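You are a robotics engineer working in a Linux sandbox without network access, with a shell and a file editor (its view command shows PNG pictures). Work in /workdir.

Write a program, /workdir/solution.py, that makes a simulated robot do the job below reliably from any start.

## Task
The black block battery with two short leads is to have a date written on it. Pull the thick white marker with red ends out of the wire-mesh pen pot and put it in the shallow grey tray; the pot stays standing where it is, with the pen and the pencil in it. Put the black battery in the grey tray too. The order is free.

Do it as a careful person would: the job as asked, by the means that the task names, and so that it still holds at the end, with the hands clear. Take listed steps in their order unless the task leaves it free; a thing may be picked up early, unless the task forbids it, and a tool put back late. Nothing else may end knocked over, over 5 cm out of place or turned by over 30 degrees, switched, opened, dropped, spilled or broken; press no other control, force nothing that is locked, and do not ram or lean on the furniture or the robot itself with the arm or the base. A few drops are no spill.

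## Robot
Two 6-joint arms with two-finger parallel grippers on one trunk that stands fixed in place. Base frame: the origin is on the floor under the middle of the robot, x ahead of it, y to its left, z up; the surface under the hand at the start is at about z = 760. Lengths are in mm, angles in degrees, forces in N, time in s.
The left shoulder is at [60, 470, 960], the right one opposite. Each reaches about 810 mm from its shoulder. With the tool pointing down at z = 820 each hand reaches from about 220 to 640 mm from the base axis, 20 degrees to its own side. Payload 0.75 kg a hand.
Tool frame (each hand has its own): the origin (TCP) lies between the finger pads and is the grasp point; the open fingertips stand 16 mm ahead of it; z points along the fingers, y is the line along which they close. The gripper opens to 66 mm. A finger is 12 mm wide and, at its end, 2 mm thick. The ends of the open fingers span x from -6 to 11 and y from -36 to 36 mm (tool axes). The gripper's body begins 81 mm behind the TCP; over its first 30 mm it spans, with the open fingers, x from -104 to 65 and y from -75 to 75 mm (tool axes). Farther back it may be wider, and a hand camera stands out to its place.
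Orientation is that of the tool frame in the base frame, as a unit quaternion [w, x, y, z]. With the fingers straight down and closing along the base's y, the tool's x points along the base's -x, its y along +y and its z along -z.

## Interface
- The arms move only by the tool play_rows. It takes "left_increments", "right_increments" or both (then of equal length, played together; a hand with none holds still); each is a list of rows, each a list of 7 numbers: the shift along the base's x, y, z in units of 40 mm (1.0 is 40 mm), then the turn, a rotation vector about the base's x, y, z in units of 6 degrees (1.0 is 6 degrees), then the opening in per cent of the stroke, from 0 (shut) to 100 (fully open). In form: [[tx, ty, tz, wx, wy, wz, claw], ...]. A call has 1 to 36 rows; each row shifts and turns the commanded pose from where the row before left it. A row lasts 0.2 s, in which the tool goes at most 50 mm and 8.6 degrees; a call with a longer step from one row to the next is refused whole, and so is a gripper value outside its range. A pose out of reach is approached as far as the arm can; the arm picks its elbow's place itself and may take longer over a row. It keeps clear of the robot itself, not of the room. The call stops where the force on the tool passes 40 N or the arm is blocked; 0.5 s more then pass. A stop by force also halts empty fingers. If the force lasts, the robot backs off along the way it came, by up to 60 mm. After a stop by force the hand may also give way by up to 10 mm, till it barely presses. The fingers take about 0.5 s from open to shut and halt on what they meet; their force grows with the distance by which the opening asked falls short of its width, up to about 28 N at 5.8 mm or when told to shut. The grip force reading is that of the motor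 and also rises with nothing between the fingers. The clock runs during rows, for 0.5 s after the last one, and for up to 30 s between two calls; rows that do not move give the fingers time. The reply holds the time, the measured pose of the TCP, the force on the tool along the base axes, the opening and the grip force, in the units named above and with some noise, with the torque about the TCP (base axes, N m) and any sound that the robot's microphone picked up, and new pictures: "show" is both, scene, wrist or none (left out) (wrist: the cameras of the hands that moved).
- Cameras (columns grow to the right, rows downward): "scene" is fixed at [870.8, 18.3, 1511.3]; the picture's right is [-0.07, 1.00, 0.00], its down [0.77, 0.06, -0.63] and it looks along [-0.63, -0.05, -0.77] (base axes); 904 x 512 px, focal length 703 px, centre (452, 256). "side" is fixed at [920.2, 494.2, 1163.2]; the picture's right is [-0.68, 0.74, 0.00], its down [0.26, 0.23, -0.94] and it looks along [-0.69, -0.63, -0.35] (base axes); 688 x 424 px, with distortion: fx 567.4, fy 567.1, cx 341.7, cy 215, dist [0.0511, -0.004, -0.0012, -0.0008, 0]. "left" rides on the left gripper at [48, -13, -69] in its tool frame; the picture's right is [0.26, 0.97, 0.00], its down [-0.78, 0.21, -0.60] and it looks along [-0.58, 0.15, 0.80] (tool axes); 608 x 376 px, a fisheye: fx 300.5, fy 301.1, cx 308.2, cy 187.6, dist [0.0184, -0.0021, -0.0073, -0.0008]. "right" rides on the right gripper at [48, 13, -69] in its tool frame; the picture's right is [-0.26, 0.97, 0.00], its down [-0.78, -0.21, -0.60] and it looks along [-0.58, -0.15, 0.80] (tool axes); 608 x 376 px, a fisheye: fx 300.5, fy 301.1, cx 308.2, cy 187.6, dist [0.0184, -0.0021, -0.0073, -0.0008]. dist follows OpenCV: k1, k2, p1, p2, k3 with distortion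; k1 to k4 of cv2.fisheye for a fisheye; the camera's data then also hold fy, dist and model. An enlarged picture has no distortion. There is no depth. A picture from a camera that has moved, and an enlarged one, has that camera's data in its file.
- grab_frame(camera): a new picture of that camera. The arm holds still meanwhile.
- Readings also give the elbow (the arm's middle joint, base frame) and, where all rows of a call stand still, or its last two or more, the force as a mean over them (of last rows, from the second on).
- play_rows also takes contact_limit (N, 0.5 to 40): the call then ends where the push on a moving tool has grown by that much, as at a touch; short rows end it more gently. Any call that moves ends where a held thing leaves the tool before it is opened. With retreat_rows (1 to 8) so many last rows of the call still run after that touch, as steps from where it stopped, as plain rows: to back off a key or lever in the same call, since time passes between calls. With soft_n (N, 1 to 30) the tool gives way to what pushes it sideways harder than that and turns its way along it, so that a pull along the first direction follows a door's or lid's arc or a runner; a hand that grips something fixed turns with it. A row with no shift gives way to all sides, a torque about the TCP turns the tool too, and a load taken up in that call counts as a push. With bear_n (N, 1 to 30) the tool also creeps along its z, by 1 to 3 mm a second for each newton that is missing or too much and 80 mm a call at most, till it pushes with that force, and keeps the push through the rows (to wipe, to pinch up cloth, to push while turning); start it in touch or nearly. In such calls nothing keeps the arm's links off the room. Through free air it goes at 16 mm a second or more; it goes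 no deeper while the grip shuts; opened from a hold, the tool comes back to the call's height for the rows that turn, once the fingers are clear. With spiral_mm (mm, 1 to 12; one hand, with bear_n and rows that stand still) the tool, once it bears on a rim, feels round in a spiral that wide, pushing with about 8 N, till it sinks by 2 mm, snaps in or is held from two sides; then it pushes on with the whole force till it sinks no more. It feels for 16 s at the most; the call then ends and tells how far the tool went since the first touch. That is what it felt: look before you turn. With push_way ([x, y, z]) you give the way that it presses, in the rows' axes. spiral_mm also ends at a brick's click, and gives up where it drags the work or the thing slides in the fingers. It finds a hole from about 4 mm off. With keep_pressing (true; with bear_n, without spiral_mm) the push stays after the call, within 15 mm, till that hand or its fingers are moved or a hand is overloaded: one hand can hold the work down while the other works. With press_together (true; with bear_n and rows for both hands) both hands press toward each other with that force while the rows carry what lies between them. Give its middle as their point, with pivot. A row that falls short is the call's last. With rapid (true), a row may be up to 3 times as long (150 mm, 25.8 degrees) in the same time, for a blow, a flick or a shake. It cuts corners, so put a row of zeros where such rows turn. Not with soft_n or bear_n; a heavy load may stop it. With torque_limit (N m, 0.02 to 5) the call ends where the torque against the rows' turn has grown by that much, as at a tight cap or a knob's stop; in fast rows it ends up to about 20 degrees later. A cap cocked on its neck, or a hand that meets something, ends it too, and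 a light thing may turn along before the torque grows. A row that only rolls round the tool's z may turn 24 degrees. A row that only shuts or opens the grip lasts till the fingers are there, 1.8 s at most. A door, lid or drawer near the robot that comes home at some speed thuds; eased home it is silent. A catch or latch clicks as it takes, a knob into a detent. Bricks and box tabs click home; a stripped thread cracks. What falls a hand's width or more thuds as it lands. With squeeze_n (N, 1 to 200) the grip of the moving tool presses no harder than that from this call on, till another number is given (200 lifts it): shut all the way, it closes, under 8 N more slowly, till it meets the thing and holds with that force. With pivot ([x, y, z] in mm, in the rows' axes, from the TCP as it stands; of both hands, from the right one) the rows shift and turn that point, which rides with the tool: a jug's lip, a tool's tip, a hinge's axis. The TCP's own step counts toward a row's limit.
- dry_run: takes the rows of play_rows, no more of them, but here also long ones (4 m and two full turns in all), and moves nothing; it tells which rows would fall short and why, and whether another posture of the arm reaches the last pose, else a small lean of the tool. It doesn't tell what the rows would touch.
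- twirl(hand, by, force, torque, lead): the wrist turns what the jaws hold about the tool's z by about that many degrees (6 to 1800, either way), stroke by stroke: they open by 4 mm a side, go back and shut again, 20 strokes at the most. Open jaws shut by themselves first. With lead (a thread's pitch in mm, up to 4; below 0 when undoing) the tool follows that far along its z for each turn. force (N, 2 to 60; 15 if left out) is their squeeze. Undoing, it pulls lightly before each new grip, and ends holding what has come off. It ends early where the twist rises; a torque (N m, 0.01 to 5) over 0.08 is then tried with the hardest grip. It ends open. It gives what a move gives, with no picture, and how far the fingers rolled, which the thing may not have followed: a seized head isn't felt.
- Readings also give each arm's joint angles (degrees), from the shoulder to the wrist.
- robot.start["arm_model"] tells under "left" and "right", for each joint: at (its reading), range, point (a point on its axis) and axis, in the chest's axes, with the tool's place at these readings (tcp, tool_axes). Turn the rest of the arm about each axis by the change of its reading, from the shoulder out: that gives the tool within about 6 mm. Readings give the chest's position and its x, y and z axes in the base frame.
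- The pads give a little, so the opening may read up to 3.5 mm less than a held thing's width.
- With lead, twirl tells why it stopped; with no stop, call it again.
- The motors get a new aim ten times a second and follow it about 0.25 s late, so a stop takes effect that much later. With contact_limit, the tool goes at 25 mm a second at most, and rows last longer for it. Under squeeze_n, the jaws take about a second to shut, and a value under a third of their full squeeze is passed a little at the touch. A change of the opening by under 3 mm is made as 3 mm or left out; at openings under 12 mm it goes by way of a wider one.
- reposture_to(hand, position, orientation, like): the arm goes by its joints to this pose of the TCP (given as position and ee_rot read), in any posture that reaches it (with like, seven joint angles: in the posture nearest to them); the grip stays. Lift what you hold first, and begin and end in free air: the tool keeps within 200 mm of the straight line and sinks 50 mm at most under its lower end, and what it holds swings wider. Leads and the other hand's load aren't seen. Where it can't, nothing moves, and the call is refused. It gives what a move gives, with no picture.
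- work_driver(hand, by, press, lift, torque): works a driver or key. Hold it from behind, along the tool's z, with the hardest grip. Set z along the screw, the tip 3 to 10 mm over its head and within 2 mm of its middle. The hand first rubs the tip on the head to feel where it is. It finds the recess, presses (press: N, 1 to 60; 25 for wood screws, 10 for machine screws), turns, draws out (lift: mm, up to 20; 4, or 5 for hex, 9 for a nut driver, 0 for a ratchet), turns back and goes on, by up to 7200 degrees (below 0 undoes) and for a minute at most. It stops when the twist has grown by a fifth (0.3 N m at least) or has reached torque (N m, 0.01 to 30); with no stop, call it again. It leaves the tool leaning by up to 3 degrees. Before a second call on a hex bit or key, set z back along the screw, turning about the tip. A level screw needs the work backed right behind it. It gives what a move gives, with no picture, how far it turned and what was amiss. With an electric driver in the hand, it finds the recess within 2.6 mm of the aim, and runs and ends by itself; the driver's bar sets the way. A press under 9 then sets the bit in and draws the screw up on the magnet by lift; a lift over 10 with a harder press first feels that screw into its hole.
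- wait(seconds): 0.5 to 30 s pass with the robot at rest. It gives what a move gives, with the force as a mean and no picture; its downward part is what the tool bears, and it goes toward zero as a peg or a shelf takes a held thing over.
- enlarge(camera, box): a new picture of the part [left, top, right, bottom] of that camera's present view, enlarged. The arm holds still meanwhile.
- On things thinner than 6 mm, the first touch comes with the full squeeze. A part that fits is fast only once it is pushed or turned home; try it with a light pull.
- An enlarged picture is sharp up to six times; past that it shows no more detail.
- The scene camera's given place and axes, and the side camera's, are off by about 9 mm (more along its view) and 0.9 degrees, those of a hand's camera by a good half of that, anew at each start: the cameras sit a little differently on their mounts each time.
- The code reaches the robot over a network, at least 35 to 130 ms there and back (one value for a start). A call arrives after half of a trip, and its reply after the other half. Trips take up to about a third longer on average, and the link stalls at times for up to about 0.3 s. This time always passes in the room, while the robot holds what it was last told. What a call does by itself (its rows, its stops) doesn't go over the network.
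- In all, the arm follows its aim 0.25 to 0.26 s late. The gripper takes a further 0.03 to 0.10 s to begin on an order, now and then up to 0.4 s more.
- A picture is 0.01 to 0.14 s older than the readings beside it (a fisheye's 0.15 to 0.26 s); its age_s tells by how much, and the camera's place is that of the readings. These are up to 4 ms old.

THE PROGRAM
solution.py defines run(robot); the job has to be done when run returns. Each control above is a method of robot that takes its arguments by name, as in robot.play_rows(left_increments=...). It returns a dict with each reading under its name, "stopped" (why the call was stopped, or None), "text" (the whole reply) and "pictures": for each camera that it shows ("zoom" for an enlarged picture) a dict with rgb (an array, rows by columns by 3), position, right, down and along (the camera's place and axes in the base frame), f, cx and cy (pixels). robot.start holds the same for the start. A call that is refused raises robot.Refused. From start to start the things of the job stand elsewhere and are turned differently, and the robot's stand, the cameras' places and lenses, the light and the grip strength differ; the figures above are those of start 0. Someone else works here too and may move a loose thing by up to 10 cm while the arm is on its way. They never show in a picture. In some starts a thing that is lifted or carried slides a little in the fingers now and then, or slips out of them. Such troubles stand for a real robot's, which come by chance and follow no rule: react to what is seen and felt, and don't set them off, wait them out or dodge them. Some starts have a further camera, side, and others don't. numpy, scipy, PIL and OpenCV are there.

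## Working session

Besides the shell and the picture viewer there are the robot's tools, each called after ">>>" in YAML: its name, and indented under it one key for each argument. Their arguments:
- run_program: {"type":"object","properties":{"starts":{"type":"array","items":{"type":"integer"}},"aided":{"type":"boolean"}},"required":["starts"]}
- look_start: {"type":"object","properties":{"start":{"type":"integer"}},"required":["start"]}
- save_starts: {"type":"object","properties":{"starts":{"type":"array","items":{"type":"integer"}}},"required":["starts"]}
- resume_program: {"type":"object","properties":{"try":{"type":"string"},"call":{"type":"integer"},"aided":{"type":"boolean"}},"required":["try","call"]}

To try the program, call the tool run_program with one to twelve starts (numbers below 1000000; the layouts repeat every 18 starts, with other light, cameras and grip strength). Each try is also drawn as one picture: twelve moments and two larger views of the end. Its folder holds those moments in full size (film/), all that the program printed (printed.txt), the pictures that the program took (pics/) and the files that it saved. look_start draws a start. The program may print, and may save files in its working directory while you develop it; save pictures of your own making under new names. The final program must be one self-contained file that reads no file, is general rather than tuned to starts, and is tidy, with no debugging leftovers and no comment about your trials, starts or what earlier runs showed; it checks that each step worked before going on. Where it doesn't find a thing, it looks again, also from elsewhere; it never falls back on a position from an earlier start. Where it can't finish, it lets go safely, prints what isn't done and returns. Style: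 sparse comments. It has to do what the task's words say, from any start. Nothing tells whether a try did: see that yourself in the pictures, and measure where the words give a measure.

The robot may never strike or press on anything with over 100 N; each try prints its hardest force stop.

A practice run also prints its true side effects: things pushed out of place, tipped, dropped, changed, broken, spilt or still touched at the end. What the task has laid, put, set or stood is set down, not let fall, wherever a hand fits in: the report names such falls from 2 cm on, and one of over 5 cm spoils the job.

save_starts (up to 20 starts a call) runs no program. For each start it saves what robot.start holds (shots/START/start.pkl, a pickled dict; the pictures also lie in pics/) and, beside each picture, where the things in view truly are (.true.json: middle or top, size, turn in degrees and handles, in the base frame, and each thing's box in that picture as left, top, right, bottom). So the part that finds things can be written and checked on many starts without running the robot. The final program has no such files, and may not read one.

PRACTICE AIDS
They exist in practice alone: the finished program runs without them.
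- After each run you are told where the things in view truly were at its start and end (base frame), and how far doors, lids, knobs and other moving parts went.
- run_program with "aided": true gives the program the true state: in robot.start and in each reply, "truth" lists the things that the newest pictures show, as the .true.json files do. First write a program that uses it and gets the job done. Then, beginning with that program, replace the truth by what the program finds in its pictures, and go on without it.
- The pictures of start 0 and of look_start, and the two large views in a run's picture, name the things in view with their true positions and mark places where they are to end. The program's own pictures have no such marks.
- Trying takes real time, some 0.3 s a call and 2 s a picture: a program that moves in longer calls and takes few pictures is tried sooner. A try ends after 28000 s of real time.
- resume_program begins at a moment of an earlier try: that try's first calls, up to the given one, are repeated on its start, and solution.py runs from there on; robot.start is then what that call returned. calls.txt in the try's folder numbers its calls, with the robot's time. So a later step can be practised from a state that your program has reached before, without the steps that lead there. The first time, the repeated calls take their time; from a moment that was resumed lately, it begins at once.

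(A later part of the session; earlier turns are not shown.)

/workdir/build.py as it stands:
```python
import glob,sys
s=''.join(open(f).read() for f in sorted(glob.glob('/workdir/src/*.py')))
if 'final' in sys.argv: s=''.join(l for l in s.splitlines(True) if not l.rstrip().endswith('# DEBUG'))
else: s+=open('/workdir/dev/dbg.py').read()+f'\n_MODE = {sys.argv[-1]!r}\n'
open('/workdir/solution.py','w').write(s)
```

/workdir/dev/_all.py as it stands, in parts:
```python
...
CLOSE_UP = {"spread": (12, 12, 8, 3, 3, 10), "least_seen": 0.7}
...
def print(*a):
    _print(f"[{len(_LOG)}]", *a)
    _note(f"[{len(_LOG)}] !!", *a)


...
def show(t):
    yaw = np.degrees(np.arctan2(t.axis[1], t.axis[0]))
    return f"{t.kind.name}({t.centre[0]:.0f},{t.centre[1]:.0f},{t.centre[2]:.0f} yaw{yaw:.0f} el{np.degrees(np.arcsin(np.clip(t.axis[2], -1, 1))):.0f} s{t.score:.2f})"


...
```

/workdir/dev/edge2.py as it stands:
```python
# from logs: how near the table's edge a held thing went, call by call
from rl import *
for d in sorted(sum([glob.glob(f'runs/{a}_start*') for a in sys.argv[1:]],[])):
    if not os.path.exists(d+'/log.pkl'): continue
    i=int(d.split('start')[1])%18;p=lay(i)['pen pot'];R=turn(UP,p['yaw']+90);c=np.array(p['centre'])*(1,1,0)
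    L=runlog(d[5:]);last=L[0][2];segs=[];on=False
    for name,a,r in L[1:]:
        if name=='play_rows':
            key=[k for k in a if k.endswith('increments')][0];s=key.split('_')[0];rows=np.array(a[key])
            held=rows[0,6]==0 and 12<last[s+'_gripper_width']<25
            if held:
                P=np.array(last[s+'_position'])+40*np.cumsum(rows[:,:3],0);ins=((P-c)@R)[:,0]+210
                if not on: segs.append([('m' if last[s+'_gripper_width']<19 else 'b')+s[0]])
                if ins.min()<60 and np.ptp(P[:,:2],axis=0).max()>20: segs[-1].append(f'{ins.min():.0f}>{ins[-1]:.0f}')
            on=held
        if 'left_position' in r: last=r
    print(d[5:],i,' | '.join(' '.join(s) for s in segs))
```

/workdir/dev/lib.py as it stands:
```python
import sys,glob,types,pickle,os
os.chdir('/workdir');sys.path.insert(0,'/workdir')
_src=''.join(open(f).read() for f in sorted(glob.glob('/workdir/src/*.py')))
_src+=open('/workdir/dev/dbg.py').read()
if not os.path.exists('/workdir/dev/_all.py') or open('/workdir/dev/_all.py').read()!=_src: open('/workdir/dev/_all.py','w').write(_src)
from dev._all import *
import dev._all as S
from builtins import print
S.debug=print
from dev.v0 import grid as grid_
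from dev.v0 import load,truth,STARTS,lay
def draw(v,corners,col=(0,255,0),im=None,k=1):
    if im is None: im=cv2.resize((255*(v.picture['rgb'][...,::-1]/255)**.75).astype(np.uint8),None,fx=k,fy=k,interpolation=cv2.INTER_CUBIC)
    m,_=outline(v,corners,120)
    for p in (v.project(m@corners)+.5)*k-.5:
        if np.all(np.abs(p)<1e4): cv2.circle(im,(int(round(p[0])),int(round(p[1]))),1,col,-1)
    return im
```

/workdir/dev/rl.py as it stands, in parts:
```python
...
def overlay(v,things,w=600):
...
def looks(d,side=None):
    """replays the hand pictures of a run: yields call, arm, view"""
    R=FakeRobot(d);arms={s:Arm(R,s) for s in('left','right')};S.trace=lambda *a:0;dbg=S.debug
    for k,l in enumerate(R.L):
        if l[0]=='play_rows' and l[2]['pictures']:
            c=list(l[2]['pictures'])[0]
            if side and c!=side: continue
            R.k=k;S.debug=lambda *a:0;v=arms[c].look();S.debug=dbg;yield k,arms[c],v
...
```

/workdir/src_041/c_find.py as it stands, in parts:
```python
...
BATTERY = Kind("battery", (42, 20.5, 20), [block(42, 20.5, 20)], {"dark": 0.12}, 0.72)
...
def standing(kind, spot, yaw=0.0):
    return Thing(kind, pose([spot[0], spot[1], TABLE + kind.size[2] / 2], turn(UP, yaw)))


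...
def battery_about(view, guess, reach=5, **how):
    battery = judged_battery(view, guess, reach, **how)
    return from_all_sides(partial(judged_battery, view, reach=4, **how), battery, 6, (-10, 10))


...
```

>>> run_program:
  starts: [630006,311004,322005,333009,344010,355012,366011]

```text
start 630006: the program ran to its end; ended at 241 s after 116 calls; force stops 0; side effects: none; picture: runs/043_start630006/film.png
truly, at the start (base frame, mm): marker pen middle [472.0, 16.0, 831.0], turned 17.0 degrees; parts tray top [387.0, 215.0, 764.0], turned -58.0 degrees; torch battery middle [435.0, -149.0, 770.0], turned -129.0 degrees; pen middle [469.0, -28.0, 835.0], turned 92.0 degrees; pencil middle [498.0, -16.0, 849.0], turned 151.0 degrees; pen pot middle [470.0, 0.0, 809.0], turned -90.0 degrees; parts tray middle [387.0, 215.0, 772.0], turned -58.0 degrees; torch tail cap middle [620.0, 320.0, 844.0], turned -90.0 degrees; pocket torch switch middle [605.0, 320.0, 802.0], slid to -0.0 (shut 0.0, open 6.0); treble knob middle [599.0, 152.0, 771.0], turned to 50.0 degrees (shut -135.0, open 135.0); bass knob middle [604.0, 133.0, 771.0], turned to -0.0 degrees (shut -135.0, open 135.0); pocket torch middle [620.0, 320.0, 798.0], turned -90.0 degrees; volume knob middle [608.0, 114.0, 771.0], turned to 70.0 degrees (shut 0.0, open 270.0); stylus middle [570.0, -301.0, 764.0], turned 75.0 degrees; torch reflector middle [661.0, -157.0, 777.0], turned -58.0 degrees; amplifier middle [657.0, 145.0, 770.0], turned 102.0 degrees
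truly, at the end (base frame, mm): marker pen middle [413.0, 223.0, 774.0], turned -51.0 degrees; parts tray top [385.0, 216.0, 764.0], turned -58.0 degrees; torch battery middle [379.0, 187.0, 774.0], turned 121.0 degrees; sponge middle [420.0, 700.0, 776.0]; stylus middle [570.0, -301.0, 764.0], turned 75.0 degrees; rechargeable cell middle [605.0, 592.0, 771.0], turned -91.0 degrees; cell tester sliding contact middle [640.0, 495.0, 790.0], slid to 0.0 (shut 0.0, open 12.0); rechargeable cell middle [605.0, 660.0, 771.0], turned -95.0 degrees; parts tray middle [385.0, 216.0, 772.0], turned -58.0 degrees; torch tail cap middle [620.0, 320.0, 844.0], turned -90.0 degrees; pocket torch switch middle [605.0, 320.0, 802.0], slid to -0.0 (shut 0.0, open 6.0); cell tray middle [635.0, 625.0, 767.0], turned -90.0 degrees; rechargeable cell middle [661.0, 592.0, 771.0], turned -83.0 degrees; cell tester middle [660.0, 455.0, 776.0], turned -90.0 degrees; circuit board middle [655.0, -395.0, 767.0], turned -84.0 degrees
truly, parts that move: pocket torch switch slides from 0 (shut) to 6 (open) mm: -0 at the start, -0 to -0 on the way, -0 at the end; treble knob turns from -135 (shut) to 135 (open) degrees: 50 at the start, 50 to 50 on the way, 50 at the end; bass knob turns from -135 (shut) to 135 (open) degrees: -0 at the start, -0 to -0 on the way, -0 at the end; volume knob turns from 0 (shut) to 270 (open) degrees: 70 at the start, 70 to 70 on the way, 70 at the end; red clip jaw turns from 0 (shut) to 14 (open) degrees: -0 at the start, -0 to -0 on the way, -0 at the end; phone power button slides from 0 (shut) to 0 (open) mm: -0 at the start, -0 to -0 on the way, -0 at the end; cell tester sliding contact slides from 0 (shut) to 12 (open) mm: 0 at the start, 0 to 0 on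 the way, 0 at the end; phone volume down button slides from 0 (shut) to 0 (open) mm: -0 at the start, -0 to -0 on the way, -0 at the end
[11] Trying again: the battery is not before the fingers
[116] Both lie in the tray.

start 311004: the program ran to its end; ended at 268 s after 115 calls; force stops 0; side effects: none; picture: runs/043_start311004/film.png
truly, at the start (base frame, mm): marker pen middle [472.0, -34.0, 831.0], turned 17.0 degrees; parts tray top [439.0, 168.0, 764.0], turned 7.0 degrees; torch battery middle [502.0, -193.0, 770.0], turned -14.0 degrees; torch tail cap middle [620.0, 270.0, 844.0], turned -90.0 degrees; parts tray middle [439.0, 168.0, 772.0], turned 7.0 degrees; pocket torch switch middle [605.0, 270.0, 802.0], slid to -0.0 (shut 0.0, open 6.0); pen middle [469.0, -78.0, 835.0], turned 92.0 degrees; pencil middle [498.0, -66.0, 849.0], turned 151.0 degrees; pocket torch middle [620.0, 270.0, 798.0], turned -90.0 degrees; pen pot middle [470.0, -50.0, 809.0], turned -90.0 degrees; treble knob middle [599.0, 102.0, 771.0], turned to 50.0 degrees (shut -135.0, open 135.0); bass knob middle [604.0, 83.0, 771.0], turned to -0.0 degrees (shut -135.0, open 135.0); volume knob middle [608.0, 64.0, 771.0], turned to 70.0 degrees (shut 0.0, open 270.0); amplifier middle [657.0, 95.0, 770.0], turned 102.0 degrees; cell tester sliding contact middle [640.0, 445.0, 790.0], slid to 0.0 (shut 0.0, open 12.0); cell tester middle [660.0, 405.0, 776.0], turned -90.0 degrees
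truly, at the end (base frame, mm): marker pen middle [429.0, 194.0, 774.0], turned 179.0 degrees; parts tray top [436.0, 172.0, 764.0], turned 6.0 degrees; torch battery middle [399.0, 135.0, 774.0], turned -171.0 degrees; sponge middle [420.0, 650.0, 776.0]; rechargeable cell middle [605.0, 542.0, 771.0], turned -91.0 degrees; rechargeable cell middle [605.0, 610.0, 771.0], turned -95.0 degrees; cell tester sliding contact middle [640.0, 445.0, 790.0], slid to 0.0 (shut 0.0, open 12.0); cell tray middle [635.0, 575.0, 767.0], turned -90.0 degrees
truly, parts that move: pocket torch switch slides from 0 (shut) to 6 (open) mm: -0 at the start, -0 to -0 on the way, -0 at the end; treble knob turns from -135 (shut) to 135 (open) degrees: 50 at the start, 50 to 50 on the way, 50 at the end; bass knob turns from -135 (shut) to 135 (open) degrees: -0 at the start, -0 to -0 on the way, -0 at the end; volume knob turns from 0 (shut) to 270 (open) degrees: 70 at the start, 70 to 70 on the way, 70 at the end; cell tester sliding contact slides from 0 (shut) to 12 (open) mm: 0 at the start, 0 to 0 on the way, 0 at the end; red clip jaw turns from 0 (shut) to 14 (open) degrees: -0 at the start, -0 to -0 on the way, -0 at the end; phone power button slides from 0 (shut) to 0 (open) mm: -0 at the start, -0 to -0 on the way, -0 at the end
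[13] Trying again: the battery is not before the fingers
[115] Both lie in the tray.

start 322005: the program ran to its end; ended at 249 s after 111 calls; force stops 0; side effects: none; picture: runs/043_start322005/film.png
truly, at the start (base frame, mm): marker pen middle [472.0, -33.0, 831.0], turned 17.0 degrees; parts tray top [383.0, 161.0, 764.0], turned -23.0 degrees; torch battery middle [482.0, -218.0, 770.0], turned 14.0 degrees; pen middle [469.0, -78.0, 835.0], turned 92.0 degrees; pencil middle [498.0, -66.0, 849.0], turned 151.0 degrees; parts tray middle [383.0, 161.0, 772.0], turned -23.0 degrees; pen pot middle [470.0, -50.0, 809.0], turned -90.0 degrees; treble knob middle [599.0, 102.0, 771.0], turned to 50.0 degrees (shut -135.0, open 135.0)
truly, at the end (base frame, mm): marker pen middle [391.0, 194.0, 774.0], turned -14.0 degrees; parts tray top [380.0, 166.0, 764.0], turned -24.0 degrees; torch battery middle [390.0, 126.0, 774.0], turned 156.0 degrees; stylus middle [570.0, -350.0, 764.0], turned 75.0 degrees; block battery middle [555.0, -529.0, 768.0], turned 82.0 degrees; rechargeable cell middle [605.0, 542.0, 771.0], turned -91.0 degrees; rechargeable cell middle [605.0, 610.0, 771.0], turned -95.0 degrees; pen middle [469.0, -78.0, 835.0], turned 92.0 degrees; glass fuse middle [556.0, -610.0, 763.0], turned -75.0 degrees; cell tray middle [635.0, 575.0, 767.0], turned -90.0 degrees; pencil middle [498.0, -66.0, 849.0], turned 151.0 degrees; circuit board middle [655.0, -445.0, 767.0], turned -84.0 degrees; red probe middle [612.0, -566.0, 765.0], turned 90.0 degrees; torch tail cap middle [620.0, 270.0, 844.0], turned -90.0 degrees
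truly, parts that move: treble knob turns from -135 (shut) to 135 (open) degrees: 50 at the start, 50 to 50 on the way, 50 at the end; red clip jaw turns from 0 (shut) to 14 (open) degrees: -0 at the start, -0 to -0 on the way, -0 at the end; volume knob turns from 0 (shut) to 270 (open) degrees: 70 at the start, 70 to 70 on the way, 70 at the end; bass knob turns from -135 (shut) to 135 (open) degrees: -0 at the start, -0 to -0 on the way, -0 at the end; cell tester sliding contact slides from 0 (shut) to 12 (open) mm: 0 at the start, 0 to 0 on the way, 0 at the end
[11] Trying again: the battery is not before the fingers
[111] Both lie in the tray.

start 333009: the program ran to its end; ended at 193 s after 101 calls; force stops 0; side effects: none; picture: runs/043_start333009/film.png
truly, at the start (base frame, mm): marker pen middle [499.0, 664.0, 831.0], turned 62.0 degrees; parts tray top [272.0, 757.0, 764.0], turned 97.0 degrees; torch battery middle [661.0, 472.0, 770.0], turned 98.0 degrees; parts tray middle [272.0, 757.0, 772.0], turned 97.0 degrees; torch tail cap middle [389.0, 983.0, 844.0], turned -45.0 degrees; pocket torch switch middle [378.0, 972.0, 802.0], slid to -0.0 (shut 0.0, open 6.0); pocket torch middle [389.0, 983.0, 798.0], turned -45.0 degrees; cell tester sliding contact middle [279.0, 1121.0, 790.0], slid to 0.0 (shut 0.0, open 12.0); treble knob middle [493.0, 850.0, 771.0], turned to 50.0 degrees (shut -135.0, open 135.0); cell tester middle [322.0, 1107.0, 776.0], turned -45.0 degrees; bass knob middle [509.0, 839.0, 771.0], turned to -0.0 degrees (shut -135.0, open 135.0); sponge middle [-21.0, 1110.0, 776.0]; rechargeable cell middle [186.0, 1165.0, 771.0], turned -46.0 degrees; volume knob middle [526.0, 829.0, 771.0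], turned to 70.0 degrees (shut 0.0, open 270.0); pen pot middle [509.0, 651.0, 809.0], turned -45.0 degrees; pencil middle [540.0, 659.0, 849.0], turned -164.0 degrees
truly, at the end (base frame, mm): marker pen middle [250.0, 750.0, 774.0], turned 101.0 degrees; parts tray top [270.0, 756.0, 764.0], turned 97.0 degrees; torch battery middle [279.0, 792.0, 774.0], turned 96.0 degrees; pen middle [528.0, 630.0, 835.0], turned 137.0 degrees; pencil middle [540.0, 659.0, 849.0], turned -164.0 degrees; pen pot middle [509.0, 651.0, 809.0], turned -45.0 degrees
truly, parts that move: pocket torch switch slides from 0 (shut) to 6 (open) mm: -0 at the start, -0 to -0 on the way, -0 at the end; cell tester sliding contact slides from 0 (shut) to 12 (open) mm: 0 at the start, 0 to 0 on the way, 0 at the end; treble knob turns from -135 (shut) to 135 (open) degrees: 50 at the start, 50 to 50 on the way, 50 at the end; bass knob turns from -135 (shut) to 135 (open) degrees: -0 at the start, -0 to -0 on the way, -0 at the end; volume knob turns from 0 (shut) to 270 (open) degrees: 70 at the start, 70 to 70 on the way, 70 at the end; red clip jaw turns from 0 (shut) to 14 (open) degrees: -0 at the start, -0 to -0 on the way, -0 at the end
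[14] Trying again: the battery is not before the fingers
[31] Trying again: the battery is not before the fingers
[101] Both lie in the tray.

start 344010: the program ran to its end; ended at 245 s after 115 calls; force stops 0; side effects: none; picture: runs/043_start344010/film.png
truly, at the start (base frame, mm): marker pen middle [472.0, 17.0, 831.0], turned 17.0 degrees; parts tray top [411.0, 194.0, 764.0], turned -92.0 degrees; torch battery middle [477.0, -130.0, 770.0], turned -4.0 degrees; pen middle [469.0, -28.0, 835.0], turned 92.0 degrees; pencil middle [498.0, -16.0, 849.0], turned 151.0 degrees; parts tray middle [411.0, 194.0, 772.0], turned -92.0 degrees; pen pot middle [470.0, 0.0, 809.0], turned -90.0 degrees; torch tail cap middle [620.0, 320.0, 844.0], turned -90.0 degrees; treble knob middle [599.0, 152.0, 771.0], turned to 50.0 degrees (shut -135.0, open 135.0); pocket torch switch middle [605.0, 320.0, 802.0], slid to -0.0 (shut 0.0, open 6.0); bass knob middle [604.0, 133.0, 771.0], turned to -0.0 degrees (shut -135.0, open 135.0); volume knob middle [608.0, 114.0, 771.0], turned to 70.0 degrees (shut 0.0, open 270.0); pocket torch middle [620.0, 320.0, 798.0], turned -90.0 degrees; amplifier middle [657.0, 145.0, 770.0], turned 103.0 degrees; stylus middle [570.0, -300.0, 764.0], turned 75.0 degrees; torch reflector middle [661.0, -157.0, 777.0], turned -58.0 degrees
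truly, at the end (base frame, mm): marker pen middle [379.0, 199.0, 774.0], turned 95.0 degrees; parts tray top [408.0, 195.0, 764.0], turned -93.0 degrees; torch battery middle [414.0, 230.0, 774.0], turned 87.0 degrees; sponge middle [420.0, 700.0, 776.0]; block battery middle [555.0, -479.0, 768.0], turned 82.0 degrees; glass fuse middle [556.0, -560.0, 763.0], turned -75.0 degrees; red probe middle [612.0, -516.0, 765.0], turned 90.0 degrees; stylus middle [570.0, -300.0, 764.0], turned 75.0 degrees; torch tail cap middle [620.0, 320.0, 844.0], turned -90.0 degrees; pocket torch switch middle [605.0, 320.0, 802.0], slid to -0.0 (shut 0.0, open 6.0); circuit board middle [655.0, -395.0, 767.0], turned -84.0 degrees; parts tray middle [408.0, 195.0, 772.0], turned -93.0 degrees; black probe middle [662.0, -516.0, 766.0], turned 90.0 degrees; cell tester middle [660.0, 455.0, 776.0], turned -90.0 degrees
truly, parts that move: treble knob turns from -135 (shut) to 135 (open) degrees: 50 at the start, 50 to 50 on the way, 50 at the end; pocket torch switch slides from 0 (shut) to 6 (open) mm: -0 at the start, -0 to -0 on the way, -0 at the end; bass knob turns from -135 (shut) to 135 (open) degrees: -0 at the start, -0 to -0 on the way, -0 at the end; volume knob turns from 0 (shut) to 270 (open) degrees: 70 at the start, 70 to 70 on the way, 70 at the end; red clip jaw turns from 0 (shut) to 14 (open) degrees: -0 at the start, -0 to -0 on the way, -0 at the end; phone power button slides from 0 (shut) to 0 (open) mm: -0 at the start, -0 to -0 on the way, -0 at the end
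[40] Trying again: the battery is not before the fingers
[115] Both lie in the tray.

start 355012: the program ran to its end; ended at 303 s after 140 calls; force stops 0; side effects: none; picture: runs/043_start355012/film.png
truly, at the start (base frame, mm): marker pen middle [522.0, 17.0, 831.0], turned 17.0 degrees; parts tray top [406.0, 203.0, 764.0], turned -132.0 degrees; torch battery middle [411.0, -168.0, 770.0], turned -174.0 degrees; parts tray middle [406.0, 203.0, 772.0], turned -132.0 degrees; torch tail cap middle [670.0, 320.0, 844.0], turned -90.0 degrees; pocket torch switch middle [655.0, 320.0, 802.0], slid to -0.0 (shut 0.0, open 6.0); pencil middle [548.0, -16.0, 849.0], turned 151.0 degrees; pen pot middle [520.0, 0.0, 809.0], turned -90.0 degrees; pen middle [519.0, -28.0, 835.0], turned 92.0 degrees; treble knob middle [649.0, 152.0, 771.0], turned to 50.0 degrees (shut -135.0, open 135.0); pocket torch middle [670.0, 320.0, 798.0], turned -90.0 degrees; bass knob middle [654.0, 133.0, 771.0], turned to -0.0 degrees (shut -135.0, open 135.0); volume knob middle [658.0, 114.0, 771.0], turned to 70.0 degrees (shut 0.0, open 270.0); amplifier middle [707.0, 145.0, 770.0], turned 103.0 degrees; amplifier power plug middle [763.0, 181.0, 770.0], turned 103.0 degrees; phone middle [701.0, 37.0, 764.0], turned -78.0 degrees
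truly, at the end (base frame, mm): marker pen middle [418.0, 182.0, 774.0], turned -122.0 degrees; parts tray top [408.0, 201.0, 764.0], turned -132.0 degrees; torch battery middle [373.0, 189.0, 774.0], turned 38.0 degrees; block battery middle [605.0, -479.0, 768.0], turned 82.0 degrees; glass fuse middle [606.0, -560.0, 763.0], turned -75.0 degrees
truly, parts that move: pocket torch switch slides from 0 (shut) to 6 (open) mm: -0 at the start, -0 to -0 on the way, -0 at the end; treble knob turns from -135 (shut) to 135 (open) degrees: 50 at the start, 50 to 50 on the way, 50 at the end; bass knob turns from -135 (shut) to 135 (open) degrees: -0 at the start, -0 to -0 on the way, -0 at the end; volume knob turns from 0 (shut) to 270 (open) degrees: 70 at the start, 70 to 70 on the way, 70 at the end; red clip jaw turns from 0 (shut) to 14 (open) degrees: -0 at the start, -0 to -0 on the way, -0 at the end
[44] Trying again: the battery is not before the fingers
[94] Trying again: the marker is not where it was seen
[140] Both lie in the tray.

start 366011: the program ran to its end; ended at 164 s after 75 calls; force stops 0; side effects: none; picture: runs/043_start366011/film.png
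truly, at the start (base frame, mm): marker pen middle [472.0, -34.0, 831.0], turned 17.0 degrees; parts tray top [432.0, 163.0, 764.0], turned -115.0 degrees; torch battery middle [387.0, -124.0, 770.0], turned -73.0 degrees; pen middle [469.0, -78.0, 835.0], turned 92.0 degrees; pencil middle [498.0, -66.0, 849.0], turned 151.0 degrees; parts tray middle [432.0, 163.0, 772.0], turned -115.0 degrees; pen pot middle [470.0, -50.0, 809.0], turned -90.0 degrees; torch tail cap middle [620.0, 270.0, 844.0], turned -90.0 degrees; treble knob middle [599.0, 102.0, 771.0], turned to 50.0 degrees (shut -135.0, open 135.0); pocket torch switch middle [605.0, 270.0, 802.0], slid to -0.0 (shut 0.0, open 6.0); bass knob middle [604.0, 83.0, 771.0], turned to -0.0 degrees (shut -135.0, open 135.0); volume knob middle [608.0, 64.0, 771.0], turned to 70.0 degrees (shut 0.0, open 270.0); pocket torch middle [620.0, 270.0, 798.0], turned -90.0 degrees; amplifier middle [657.0, 95.0, 770.0], turned 102.0 degrees; stylus middle [570.0, -351.0, 764.0], turned 75.0 degrees; torch reflector middle [661.0, -207.0, 777.0], turned -58.0 degrees
truly, at the end (base frame, mm): marker pen middle [405.0, 173.0, 774.0], turned -121.0 degrees; parts tray top [426.0, 167.0, 764.0], turned -114.0 degrees; torch battery middle [443.0, 120.0, 774.0], turned -111.0 degrees; sponge middle [420.0, 650.0, 776.0]; stylus middle [570.0, -351.0, 764.0], turned 75.0 degrees; block battery middle [555.0, -529.0, 768.0], turned 82.0 degrees; rechargeable cell middle [605.0, 542.0, 771.0], turned -91.0 degrees; pen middle [469.0, -78.0, 835.0], turned 92.0 degrees; rechargeable cell middle [605.0, 610.0, 771.0], turned -95.0 degrees; pencil middle [498.0, -66.0, 849.0], turned 151.0 degrees; cell tester sliding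 contact middle [640.0, 445.0, 790.0], slid to 0.0 (shut 0.0, open 12.0); cell tray middle [635.0, 575.0, 767.0], turned -90.0 degrees; circuit board middle [655.0, -445.0, 767.0], turned -84.0 degrees; red probe middle [612.0, -566.0, 765.0], turned 90.0 degrees
truly, parts that move: treble knob turns from -135 (shut) to 135 (open) degrees: 50 at the start, 50 to 50 on the way, 50 at the end; pocket torch switch slides from 0 (shut) to 6 (open) mm: -0 at the start, -0 to -0 on the way, -0 at the end; bass knob turns from -135 (shut) to 135 (open) degrees: -0 at the start, -0 to -0 on the way, -0 at the end; volume knob turns from 0 (shut) to 270 (open) degrees: 70 at the start, 70 to 70 on the way, 70 at the end; cell tester sliding contact slides from 0 (shut) to 12 (open) mm: 0 at the start, 0 to 0 on the way, 0 at the end; red clip jaw turns from 0 (shut) to 14 (open) degrees: -0 at the start, -0 to -0 on the way, -0 at the end
[75] Both lie in the tray.
```

```bash
cd /workdir/dev && python edge2.py 043; cd ..; for d in runs/043_*; do echo "== $d"; grep -E "survey|!!|seek|track" $d/trace.txt | grep -B3 -A1 "!! Trying" | sed -E 's/(tray|pot|pencil|pen)\([^)]*\) ?//g' | cut -c1-150; done | head -70
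```

```text
043_start311004 0 br | bl | ml
043_start322005 3 br 48>79 | bl | ml
043_start333009 9 bl | ml
043_start344010 12 br 47>47 | bl 57>163 | ml
043_start355012 16 br | bl 59>76 | ml
043_start366011 17 bl | ml
043_start630006 6 br | bl | ml 55>55
== runs/043_start311004
[9] seek battery(262,-385,776 yaw88 el-0 s0.36) battery(493,-204,773 yaw165 el-0 s0.84) battery(262,-385,776 yaw88 el-0 s0.36) battery(492,-61,769 yaw
[13] track battery(494,-210,771 yaw166 el0 s0.00) [ 1.  -6.1  0.9] [0.  0.  1.4]
[13] !! Trying again: the battery is not before the fingers
[27] seek battery(542,-162,766 yaw172 el0 s0.89) battery(487,-71,771 yaw145 el0 s0.00) battery(634,250,767 yaw98 el0 s0.00) battery(527,93,775 yaw13 e
== runs/043_start322005
[7] seek battery(358,-463,774 yaw115 el0 s0.34) battery(482,-230,768 yaw16 el-0 s0.86) battery(358,-464,774 yaw114 el0 s0.34) battery(575,-533,769 yaw
[11] track battery(482,-230,770 yaw16 el-0 s0.00) [-0.7  0.2 -0.3] [ 0.   0.  -0.1]
[11] !! Trying again: the battery is not before the fingers
[20] seek battery(364,-516,775 yaw107 el0 s0.34) battery(523,-305,770 yaw8 el-0 s0.85) battery(364,-517,774 yaw108 el-0 s0.34) battery(471,-71,771 yaw
== runs/043_start333009
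[10] track battery(665,469,755 yaw102 el0 s0.76) [  7.2   2.6 -14.5] [ 0.7 -2.7 -0.3]
[12] track battery(672,466,762 yaw100 el-2 s0.68) [ 6.2 -2.2 -8.3] [-2.3  2.3 -1.5]
[14] track battery(687,453,750 yaw101 el-1 s0.78) [ 15.9 -13.5 -19.6] [-0.4 -3.4  1. ]
[14] !! Trying again: the battery is not before the fingers
[26] seek battery(669,464,770 yaw101 el-0 s0.88) battery(438,466,772 yaw54 el0 s0.28) battery(773,514,769 yaw135 el0 s0.00)
[29] track battery(671,466,770 yaw101 el-2 s0.77) [ 1.3  1.4 -0.1] [-2.4  3.6 -0.7]
[31] track battery(687,454,751 yaw101 el-1 s0.79) [ 16.6 -11.5 -19.5] [-0.1 -3.8  0.8]
[31] !! Trying again: the battery is not before the fingers
[43] seek battery(510,306,770 yaw150 el-0 s0.24) battery(881,491,769 yaw147 el0 s0.01) battery(670,466,768 yaw101 el-0 s0.70) battery(517,324,771 yaw1
== runs/043_start344010
[15] track battery(464,-126,769 yaw1 el-1 s0.90) [-3.3 -2.2 -0.7] [-0.5  1.3 -0.3]
[37] seek battery(251,-74,773 yaw93 el-0 s0.00) battery(307,-64,766 yaw97 el0 s0.89) battery(645,-52,768 yaw-1 el0 s0.00) battery(686,-578,768 yaw89 e
[40] track battery(307,-66,770 yaw97 el-0 s0.00) [ 0.4 -1.7  0.4] [-0.  -0.  -0.1]
[40] !! Trying again: the battery is not before the fingers
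[53] seek battery(470,135,771 yaw80 el-0 s0.30) battery(585,63,761 yaw96 el-0 s0.44) battery(98,-775,775 yaw105 el0 s0.00) battery(196,-27,770 yaw0 el
== runs/043_start355012
[19] track battery(416,-161,770 yaw-2 el-1 s0.90) [ 4.2 -4.2 -0.2] [-1.2  0.6 -0.1]
[41] seek battery(378,-86,770 yaw111 el-0 s0.90) battery(293,-80,770 yaw90 el0 s0.00) battery(635,38,766 yaw-1 el0 s0.05) battery(691,-356,774 yaw85 e
[44] track battery(378,-86,770 yaw111 el-0 s0.00) [-0.1  0.2 -0. ] [-0.  0.  0.]
[44] !! Trying again: the battery is not before the fingers
[61] seek battery(361,-138,770 yaw108 el0 s0.79) battery(624,-461,771 yaw147 el0 s0.21) battery(824,-508,772 yaw120 el0 s0.11)
[64] track battery(360,-132,776 yaw109 el-0 s0.90) [-1.7  5.5  5.8] [-0.7  1.3  1.2]
[66] track battery(360,-132,769 yaw109 el-0 s0.90) [ 0.7 -0.1 -1.2] [-0.8  1.5 -0.1]
[94] seek marker(541,22,842 yaw127 el90 s1.00) marker(513,69,806 yaw122 el90 s0.14)
[94] !! Trying again: the marker is not where it was seen
[104] seek marker(542,21,841 yaw146 el90 s0.98) marker(510,74,812 yaw138 el90 s0.22)
== runs/043_start366011
== runs/043_start630006
[8] seek battery(460,-396,776 yaw150 el0 s0.32) battery(436,-135,774 yaw46 el-0 s0.98) battery(745,-405,770 yaw139 el-0 s0.36) battery(459,-395,777 ya
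[11] track battery(428,-137,768 yaw49 el-0 s0.00) [-7.7 -1.7 -2.1] [-0.1 -0.1  2.9]
[11] !! Trying again: the battery is not before the fingers
[25] seek battery(452,-79,769 yaw49 el0 s0.91) battery(709,-164,770 yaw171 el-0 s0.14)
```

```bash
cd /workdir && grep -E "^\s*\[(7|8|9|1[0-4]|2[6-9]|3[01]|4[3-9]|5[0-2])\]" runs/043_start333009/trace.txt | cut -c1-175 | grep -v travel; cd dev && python - <<'E'
from rl import *
d='043_start333009';ims=[]
for k,arm,v in looks(d,'left'):
    if k in(10,12,14,29,31,46,48): 
        im=overlay(v,[],500);cv2.putText(im,str(k),(5,25),0,.8,(0,255,255),2);ims.append(im)
    if k>48: break
ims=ims[:6]+[ims[0]*0]*(6-len(ims))
cv2.imwrite('/workdir/v/t333009.png',np.vstack([np.hstack(ims[:3]),np.hstack(ims[3:6])]))
E
```

```text
[7] mount left [-1.6 -2.7 -4.4] 0.66
[7] seek battery(658,466,790 yaw102 el0 s0.64) battery(881,509,768 yaw143 el-0 s0.04)
[7] plan left cost 19 23 tray [656. 463. 787.] z [ 0.27  0.06 -0.96] y [0.94 0.2  0.28]
   [8] t17.4 left at [637.1 458.9 867.1] err [1.1 0.  0.4] [-0.  -0.4 -0.6] F [-21.7, 2.1, -1.7] w 48.1 sl 54.0 
   [9] t18.5 left at [642.7 458.5 833.7] err [-2.8 -2.4  0.7] [ 0.1  0.6 -0.2] F [-19.4, 0.7, 1.4] w 48.1 sl 49.0 
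[10] track battery(665,469,755 yaw102 el0 s0.76) [  7.2   2.6 -14.5] [ 0.7 -2.7 -0.3]
[10] miss [ 2.7  6.4 57.6]
   [11] t22.1 left at [664.7 464.7 795.4] err [ 1.3 -1.1  0.8] [-0.  -0.4  0.3] F [-5.4, -1.5, 4.6] w 48.1 sl 35.0 
[12] track battery(672,466,762 yaw100 el-2 s0.68) [ 6.2 -2.2 -8.3] [-2.3  2.3 -1.5]
[12] miss [-2.2  1.8  9.8]
   [13] t24.5 left at [667.8 464.3 792.2] err [-1.7  0.7 -2.4] [0.2 0.3 0. ] F [-22.0, -0.2, 2.9] w 48.1 sl 30.0 
[14] track battery(687,453,750 yaw101 el-1 s0.78) [ 15.9 -13.5 -19.6] [-0.4 -3.4  1. ]
[14] !! Trying again: the battery is not before the fingers
[26] seek battery(669,464,770 yaw101 el-0 s0.88) battery(438,466,772 yaw54 el0 s0.28) battery(773,514,769 yaw135 el0 s0.00)
[26] plan left cost 19 22 tray [667. 461. 787.] z [ 0.27  0.05 -0.96] y [0.94 0.19 0.28]
   [27] t47.0 left at [645.4 460.4 865.1] err [-1.8  3.  -1.6] [ 0.4  0.4 -0.1] F [-19.2, 2.5, 2.1] w 48.1 sl 43.0 
   [28] t48.1 left at [656.4 458.6 832.4] err [-0.2 -0.7 -0.6] [-0.   0.2 -0.1] F [-20.6, 1.8, 2.3] w 48.1 sl 38.0 
[29] track battery(671,466,770 yaw101 el-2 s0.77) [ 1.3  1.4 -0.1] [-2.4  3.6 -0.7]
[29] miss [ 2.   1.9 40. ]
   [30] t51.3 left at [668.2 461.8 795.5] err [-0.5 -1.1  0.8] [-0.1 -0.4  0.1] F [-19.1, -0.1, 3.9] w 48.1 sl 31.0 
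[31] track battery(687,454,751 yaw101 el-1 s0.79) [ 16.6 -11.5 -19.5] [-0.1 -3.8  0.8]
[31] !! Trying again: the battery is not before the fingers
[43] seek battery(510,306,770 yaw150 el-0 s0.24) battery(881,491,769 yaw147 el0 s0.01) battery(670,466,768 yaw101 el-0 s0.70) battery(517,324,771 yaw137 el-0 s0.44) battery(43
[43] plan left cost 19 23 tray [667. 468. 787.] z [ 0.27  0.05 -0.96] y [-0.94 -0.19 -0.28]
   [44] t77.6 left at [644.6 463.  866.3] err [-1.9 -1.3 -0.4] [ 0.1  0.4 -0.1] F [-19.3, 0.6, 1.4] w 48.1 sl 44.0 
   [45] t78.8 left at [655.4 464.4 832.9] err [-0.6 -1.9 -0.1] [ 0.1 -0.2 -0.2] F [-19.2, 0.5, 3.0] w 48.1 sl 40.0 
[46] track battery(672,468,772 yaw101 el-1 s0.87) [2.7 1.8 1.8] [-0.9 -2.5 -0.7]
[46] miss [-2.9 -4.  39.3]
   [47] t81.4 left at [670.6 471.5 795.1] err [1.1 1.2 0.4] [ 0.  -0.3  0.1] F [-23.4, -0.5, 1.9] w 48.1 sl 29.0 
[48] track battery(672,468,772 yaw101 el0 s0.86) [-0.2  0.2  2.4] [ 0.2 -0.3  0.1]
[48] miss [ 0.8  1.  -2.3]
   [49] t85.8 left at [672.7 471.6 783.8] err [ 2.   0.1 -8.9] [-0.  -0.4 -0.2] F [5.5, -0.3, 8.7] w 48.1 sl 28.0 
   [50] t89.4 left at [672.7 471.6 783.8] err [0. 0. 0.] [-0.1 -0.1  0.1] F [4.0, -0.8, 8.7] w 48.1 sl 29.0 
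[50] touch -0.7 rise 1.4
   [51] t90.7 left at [672.7 471.7 784.3] err [ 0.   0.1 -0.2] [ 0.  -0.  -0.1] F [-3.8, -1.6, 8.9] w 24.2 sl 29.0 
[51] width 24.2
   [52] t92.1 left at [663.8 471.9 795.1] err [ -8.9   0.2 -33.7] [0.  3.1 0. ] F [-0.2, 0.0, -7.9] w 21.3 sl 27.0 
```

View /workdir/v/t333009.png

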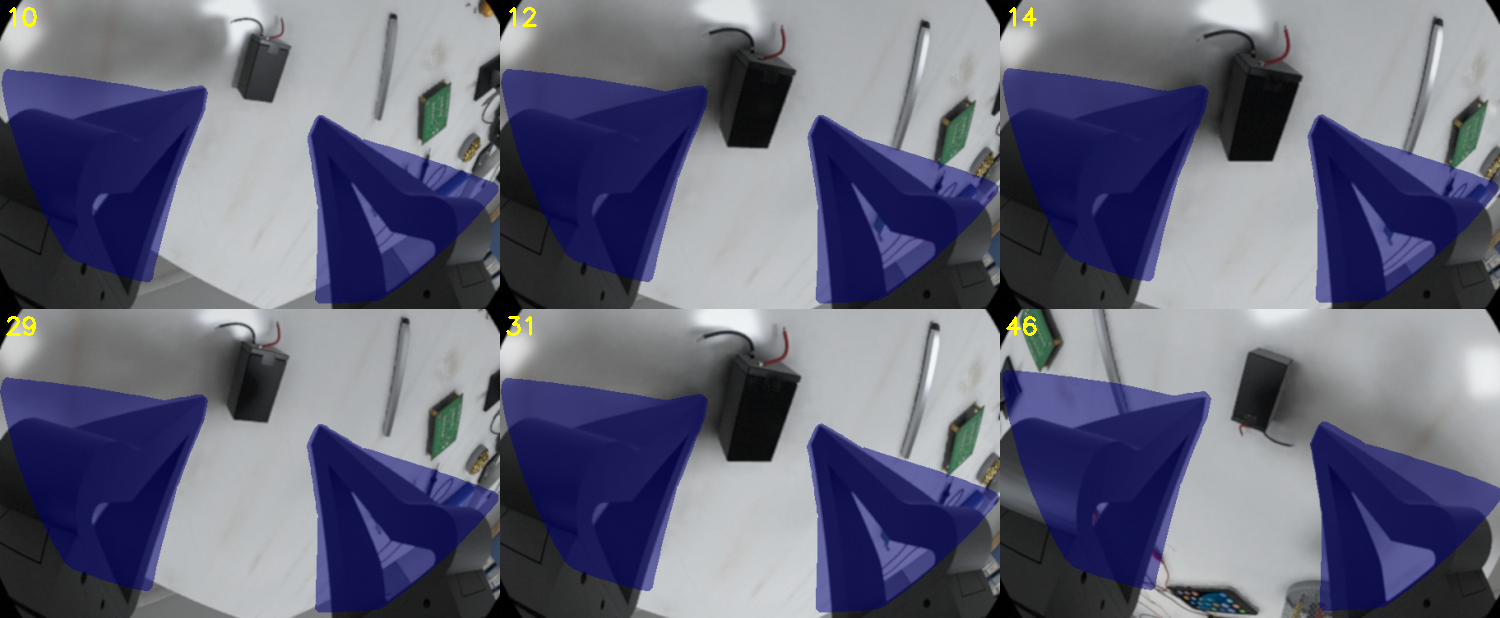

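```bash
cd /workdir && grep -n "^def battery_about" -A16 src/c_find.py | cut -c1-140; grep -n "^def judged_battery" -A22 src/c_find.py | cut -c1-140; cd dev && python - <<'E'
from rl import *
d='043_start333009';ims=[];S.debug=lambda *a:0
for k,arm,v in looks(d,'left'):
    if k==31:
        t=standing(BATTERY,[670.4,465.5,770],101.);s=battery_about(v,t,12,**CLOSE_UP);print(show(s))
        ims=[overlay(v,[t,s],1500)[:520,430:1000]]
        for m in ('dark','black','level'):
            if hasattr(v,m): ims.append(cv2.resize(np.uint8(255*np.clip(np.dstack([np.float32(getattr(v,m))]*3),0,1)),None,fx=1500/608,fy=1500/608)[:520,430:1000])
        break
cv2.imwrite('/workdir/v/t333009.png',np.hstack(ims))
E
```

```text
213:def battery_about(view, guess, reach=5, **how):
214-    battery = judged_battery(view, guess, reach, **how)
215-    return from_all_sides(partial(judged_battery, view, reach=4, **how), battery, 6, (-10, 10))
216-
217-
218-def battery_at(view, spot, **how):
219-    guesses = [standing(BATTERY, spot, yaw) for yaw in np.arange(0.0, 180, 15)]
220-    return battery_about(view, min(guesses, key=lambda guess: mean(view.level[guess.area(view)])), **how)
221-
222-
223-def find_batteries(view, **how):
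224-    found = []
225-    for limit in (0.25, 0.45):
226-        for spot in spots(view, view.level < limit, 400, 2200):
227-            if not any(other.score > 0.6 and apart(other.centre, spot) < 15 for other in found):
228-                found.append(battery_at(view, spot, **how))
229-    return found
203:def judged_battery(view, battery, reach=5, **how):
204-    battery = battery.fitted(view, reach, **how)
205-    black = (view.level < 0.5) & (np.ptp(view.tone, axis=2) < 0.3 * view.level + 0.04)
206-    body, around = battery.area(view, -2), battery.area(view, 12) & ~battery.area(view, 3)
207-    alone = mean(view.level[around] > 1.6 * mean(view.level[body]) + 0.05)
208-    lead = min(1.0, (view.red[around | body] > 0.25).sum() / view.scale(battery.centre) ** 2 / 6)
209-    return battery.scored(min(1.0, mean(black[body]) / 0.85) ** 2 * np.clip((alone - 0.4) / 0.35, 0, 1)
210-                          * (0.9 + 0.1 * lead))
211-
212-
213-def battery_about(view, guess, reach=5, **how):
214-    battery = judged_battery(view, guess, reach, **how)
215-    return from_all_sides(partial(judged_battery, view, reach=4, **how), battery, 6, (-10, 10))
216-
217-
218-def battery_at(view, spot, **how):
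219-    guesses = [standing(BATTERY, spot, yaw) for yaw in np.arange(0.0, 180, 15)]
220-    return battery_about(view, min(guesses, key=lambda guess: mean(view.level[guess.area(view)])), **how)
221-
222-
223-def find_batteries(view, **how):
224-    found = []
225-    for limit in (0.25, 0.45):
battery(687,454,747 yaw101 el-1 s0.79)
```

View /workdir/v/t333009.png

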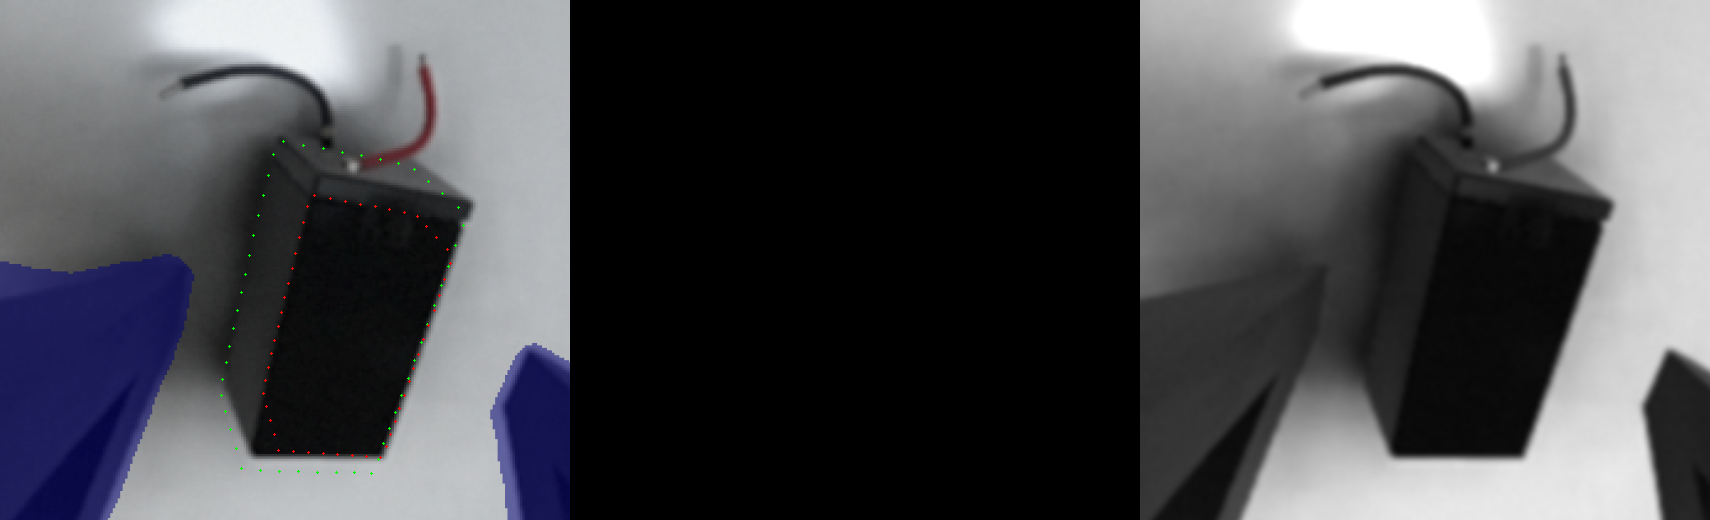

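```bash
cd /workdir && python build.py final && python -c "import solution" && awk 'length>125{print FNR": "length}' solution.py; grep -cE "DEBUG|debug\(|pickle|truth" solution.py; python -m pyflakes solution.py 2>&1 | head -5; diff final_041.py solution.py | grep -c '^[<>]'; cp solution.py final_044.py; rm -rf src_044; cp -r src src_044; python -c "
import random,glob
random.seed(44);used={int(d.split('start')[1]) for d in glob.glob('runs/*_start*')}|{int(d.split('/')[1]) for d in glob.glob('shots/*')}
L=list(range(18));random.shuffle(L);S=[18*random.randrange(2000,55000)+l for l in L];assert not used&set(S);print(S[:9]);print(S[9:])"
```

```text
0
python3.13: No module named pyflakes
56
[733175, 513815, 939717, 851504, 826409, 420704, 458647, 122770, 435673]
[369516, 764100, 223618, 168135, 638808, 118640, 730353, 147634, 354505]
```

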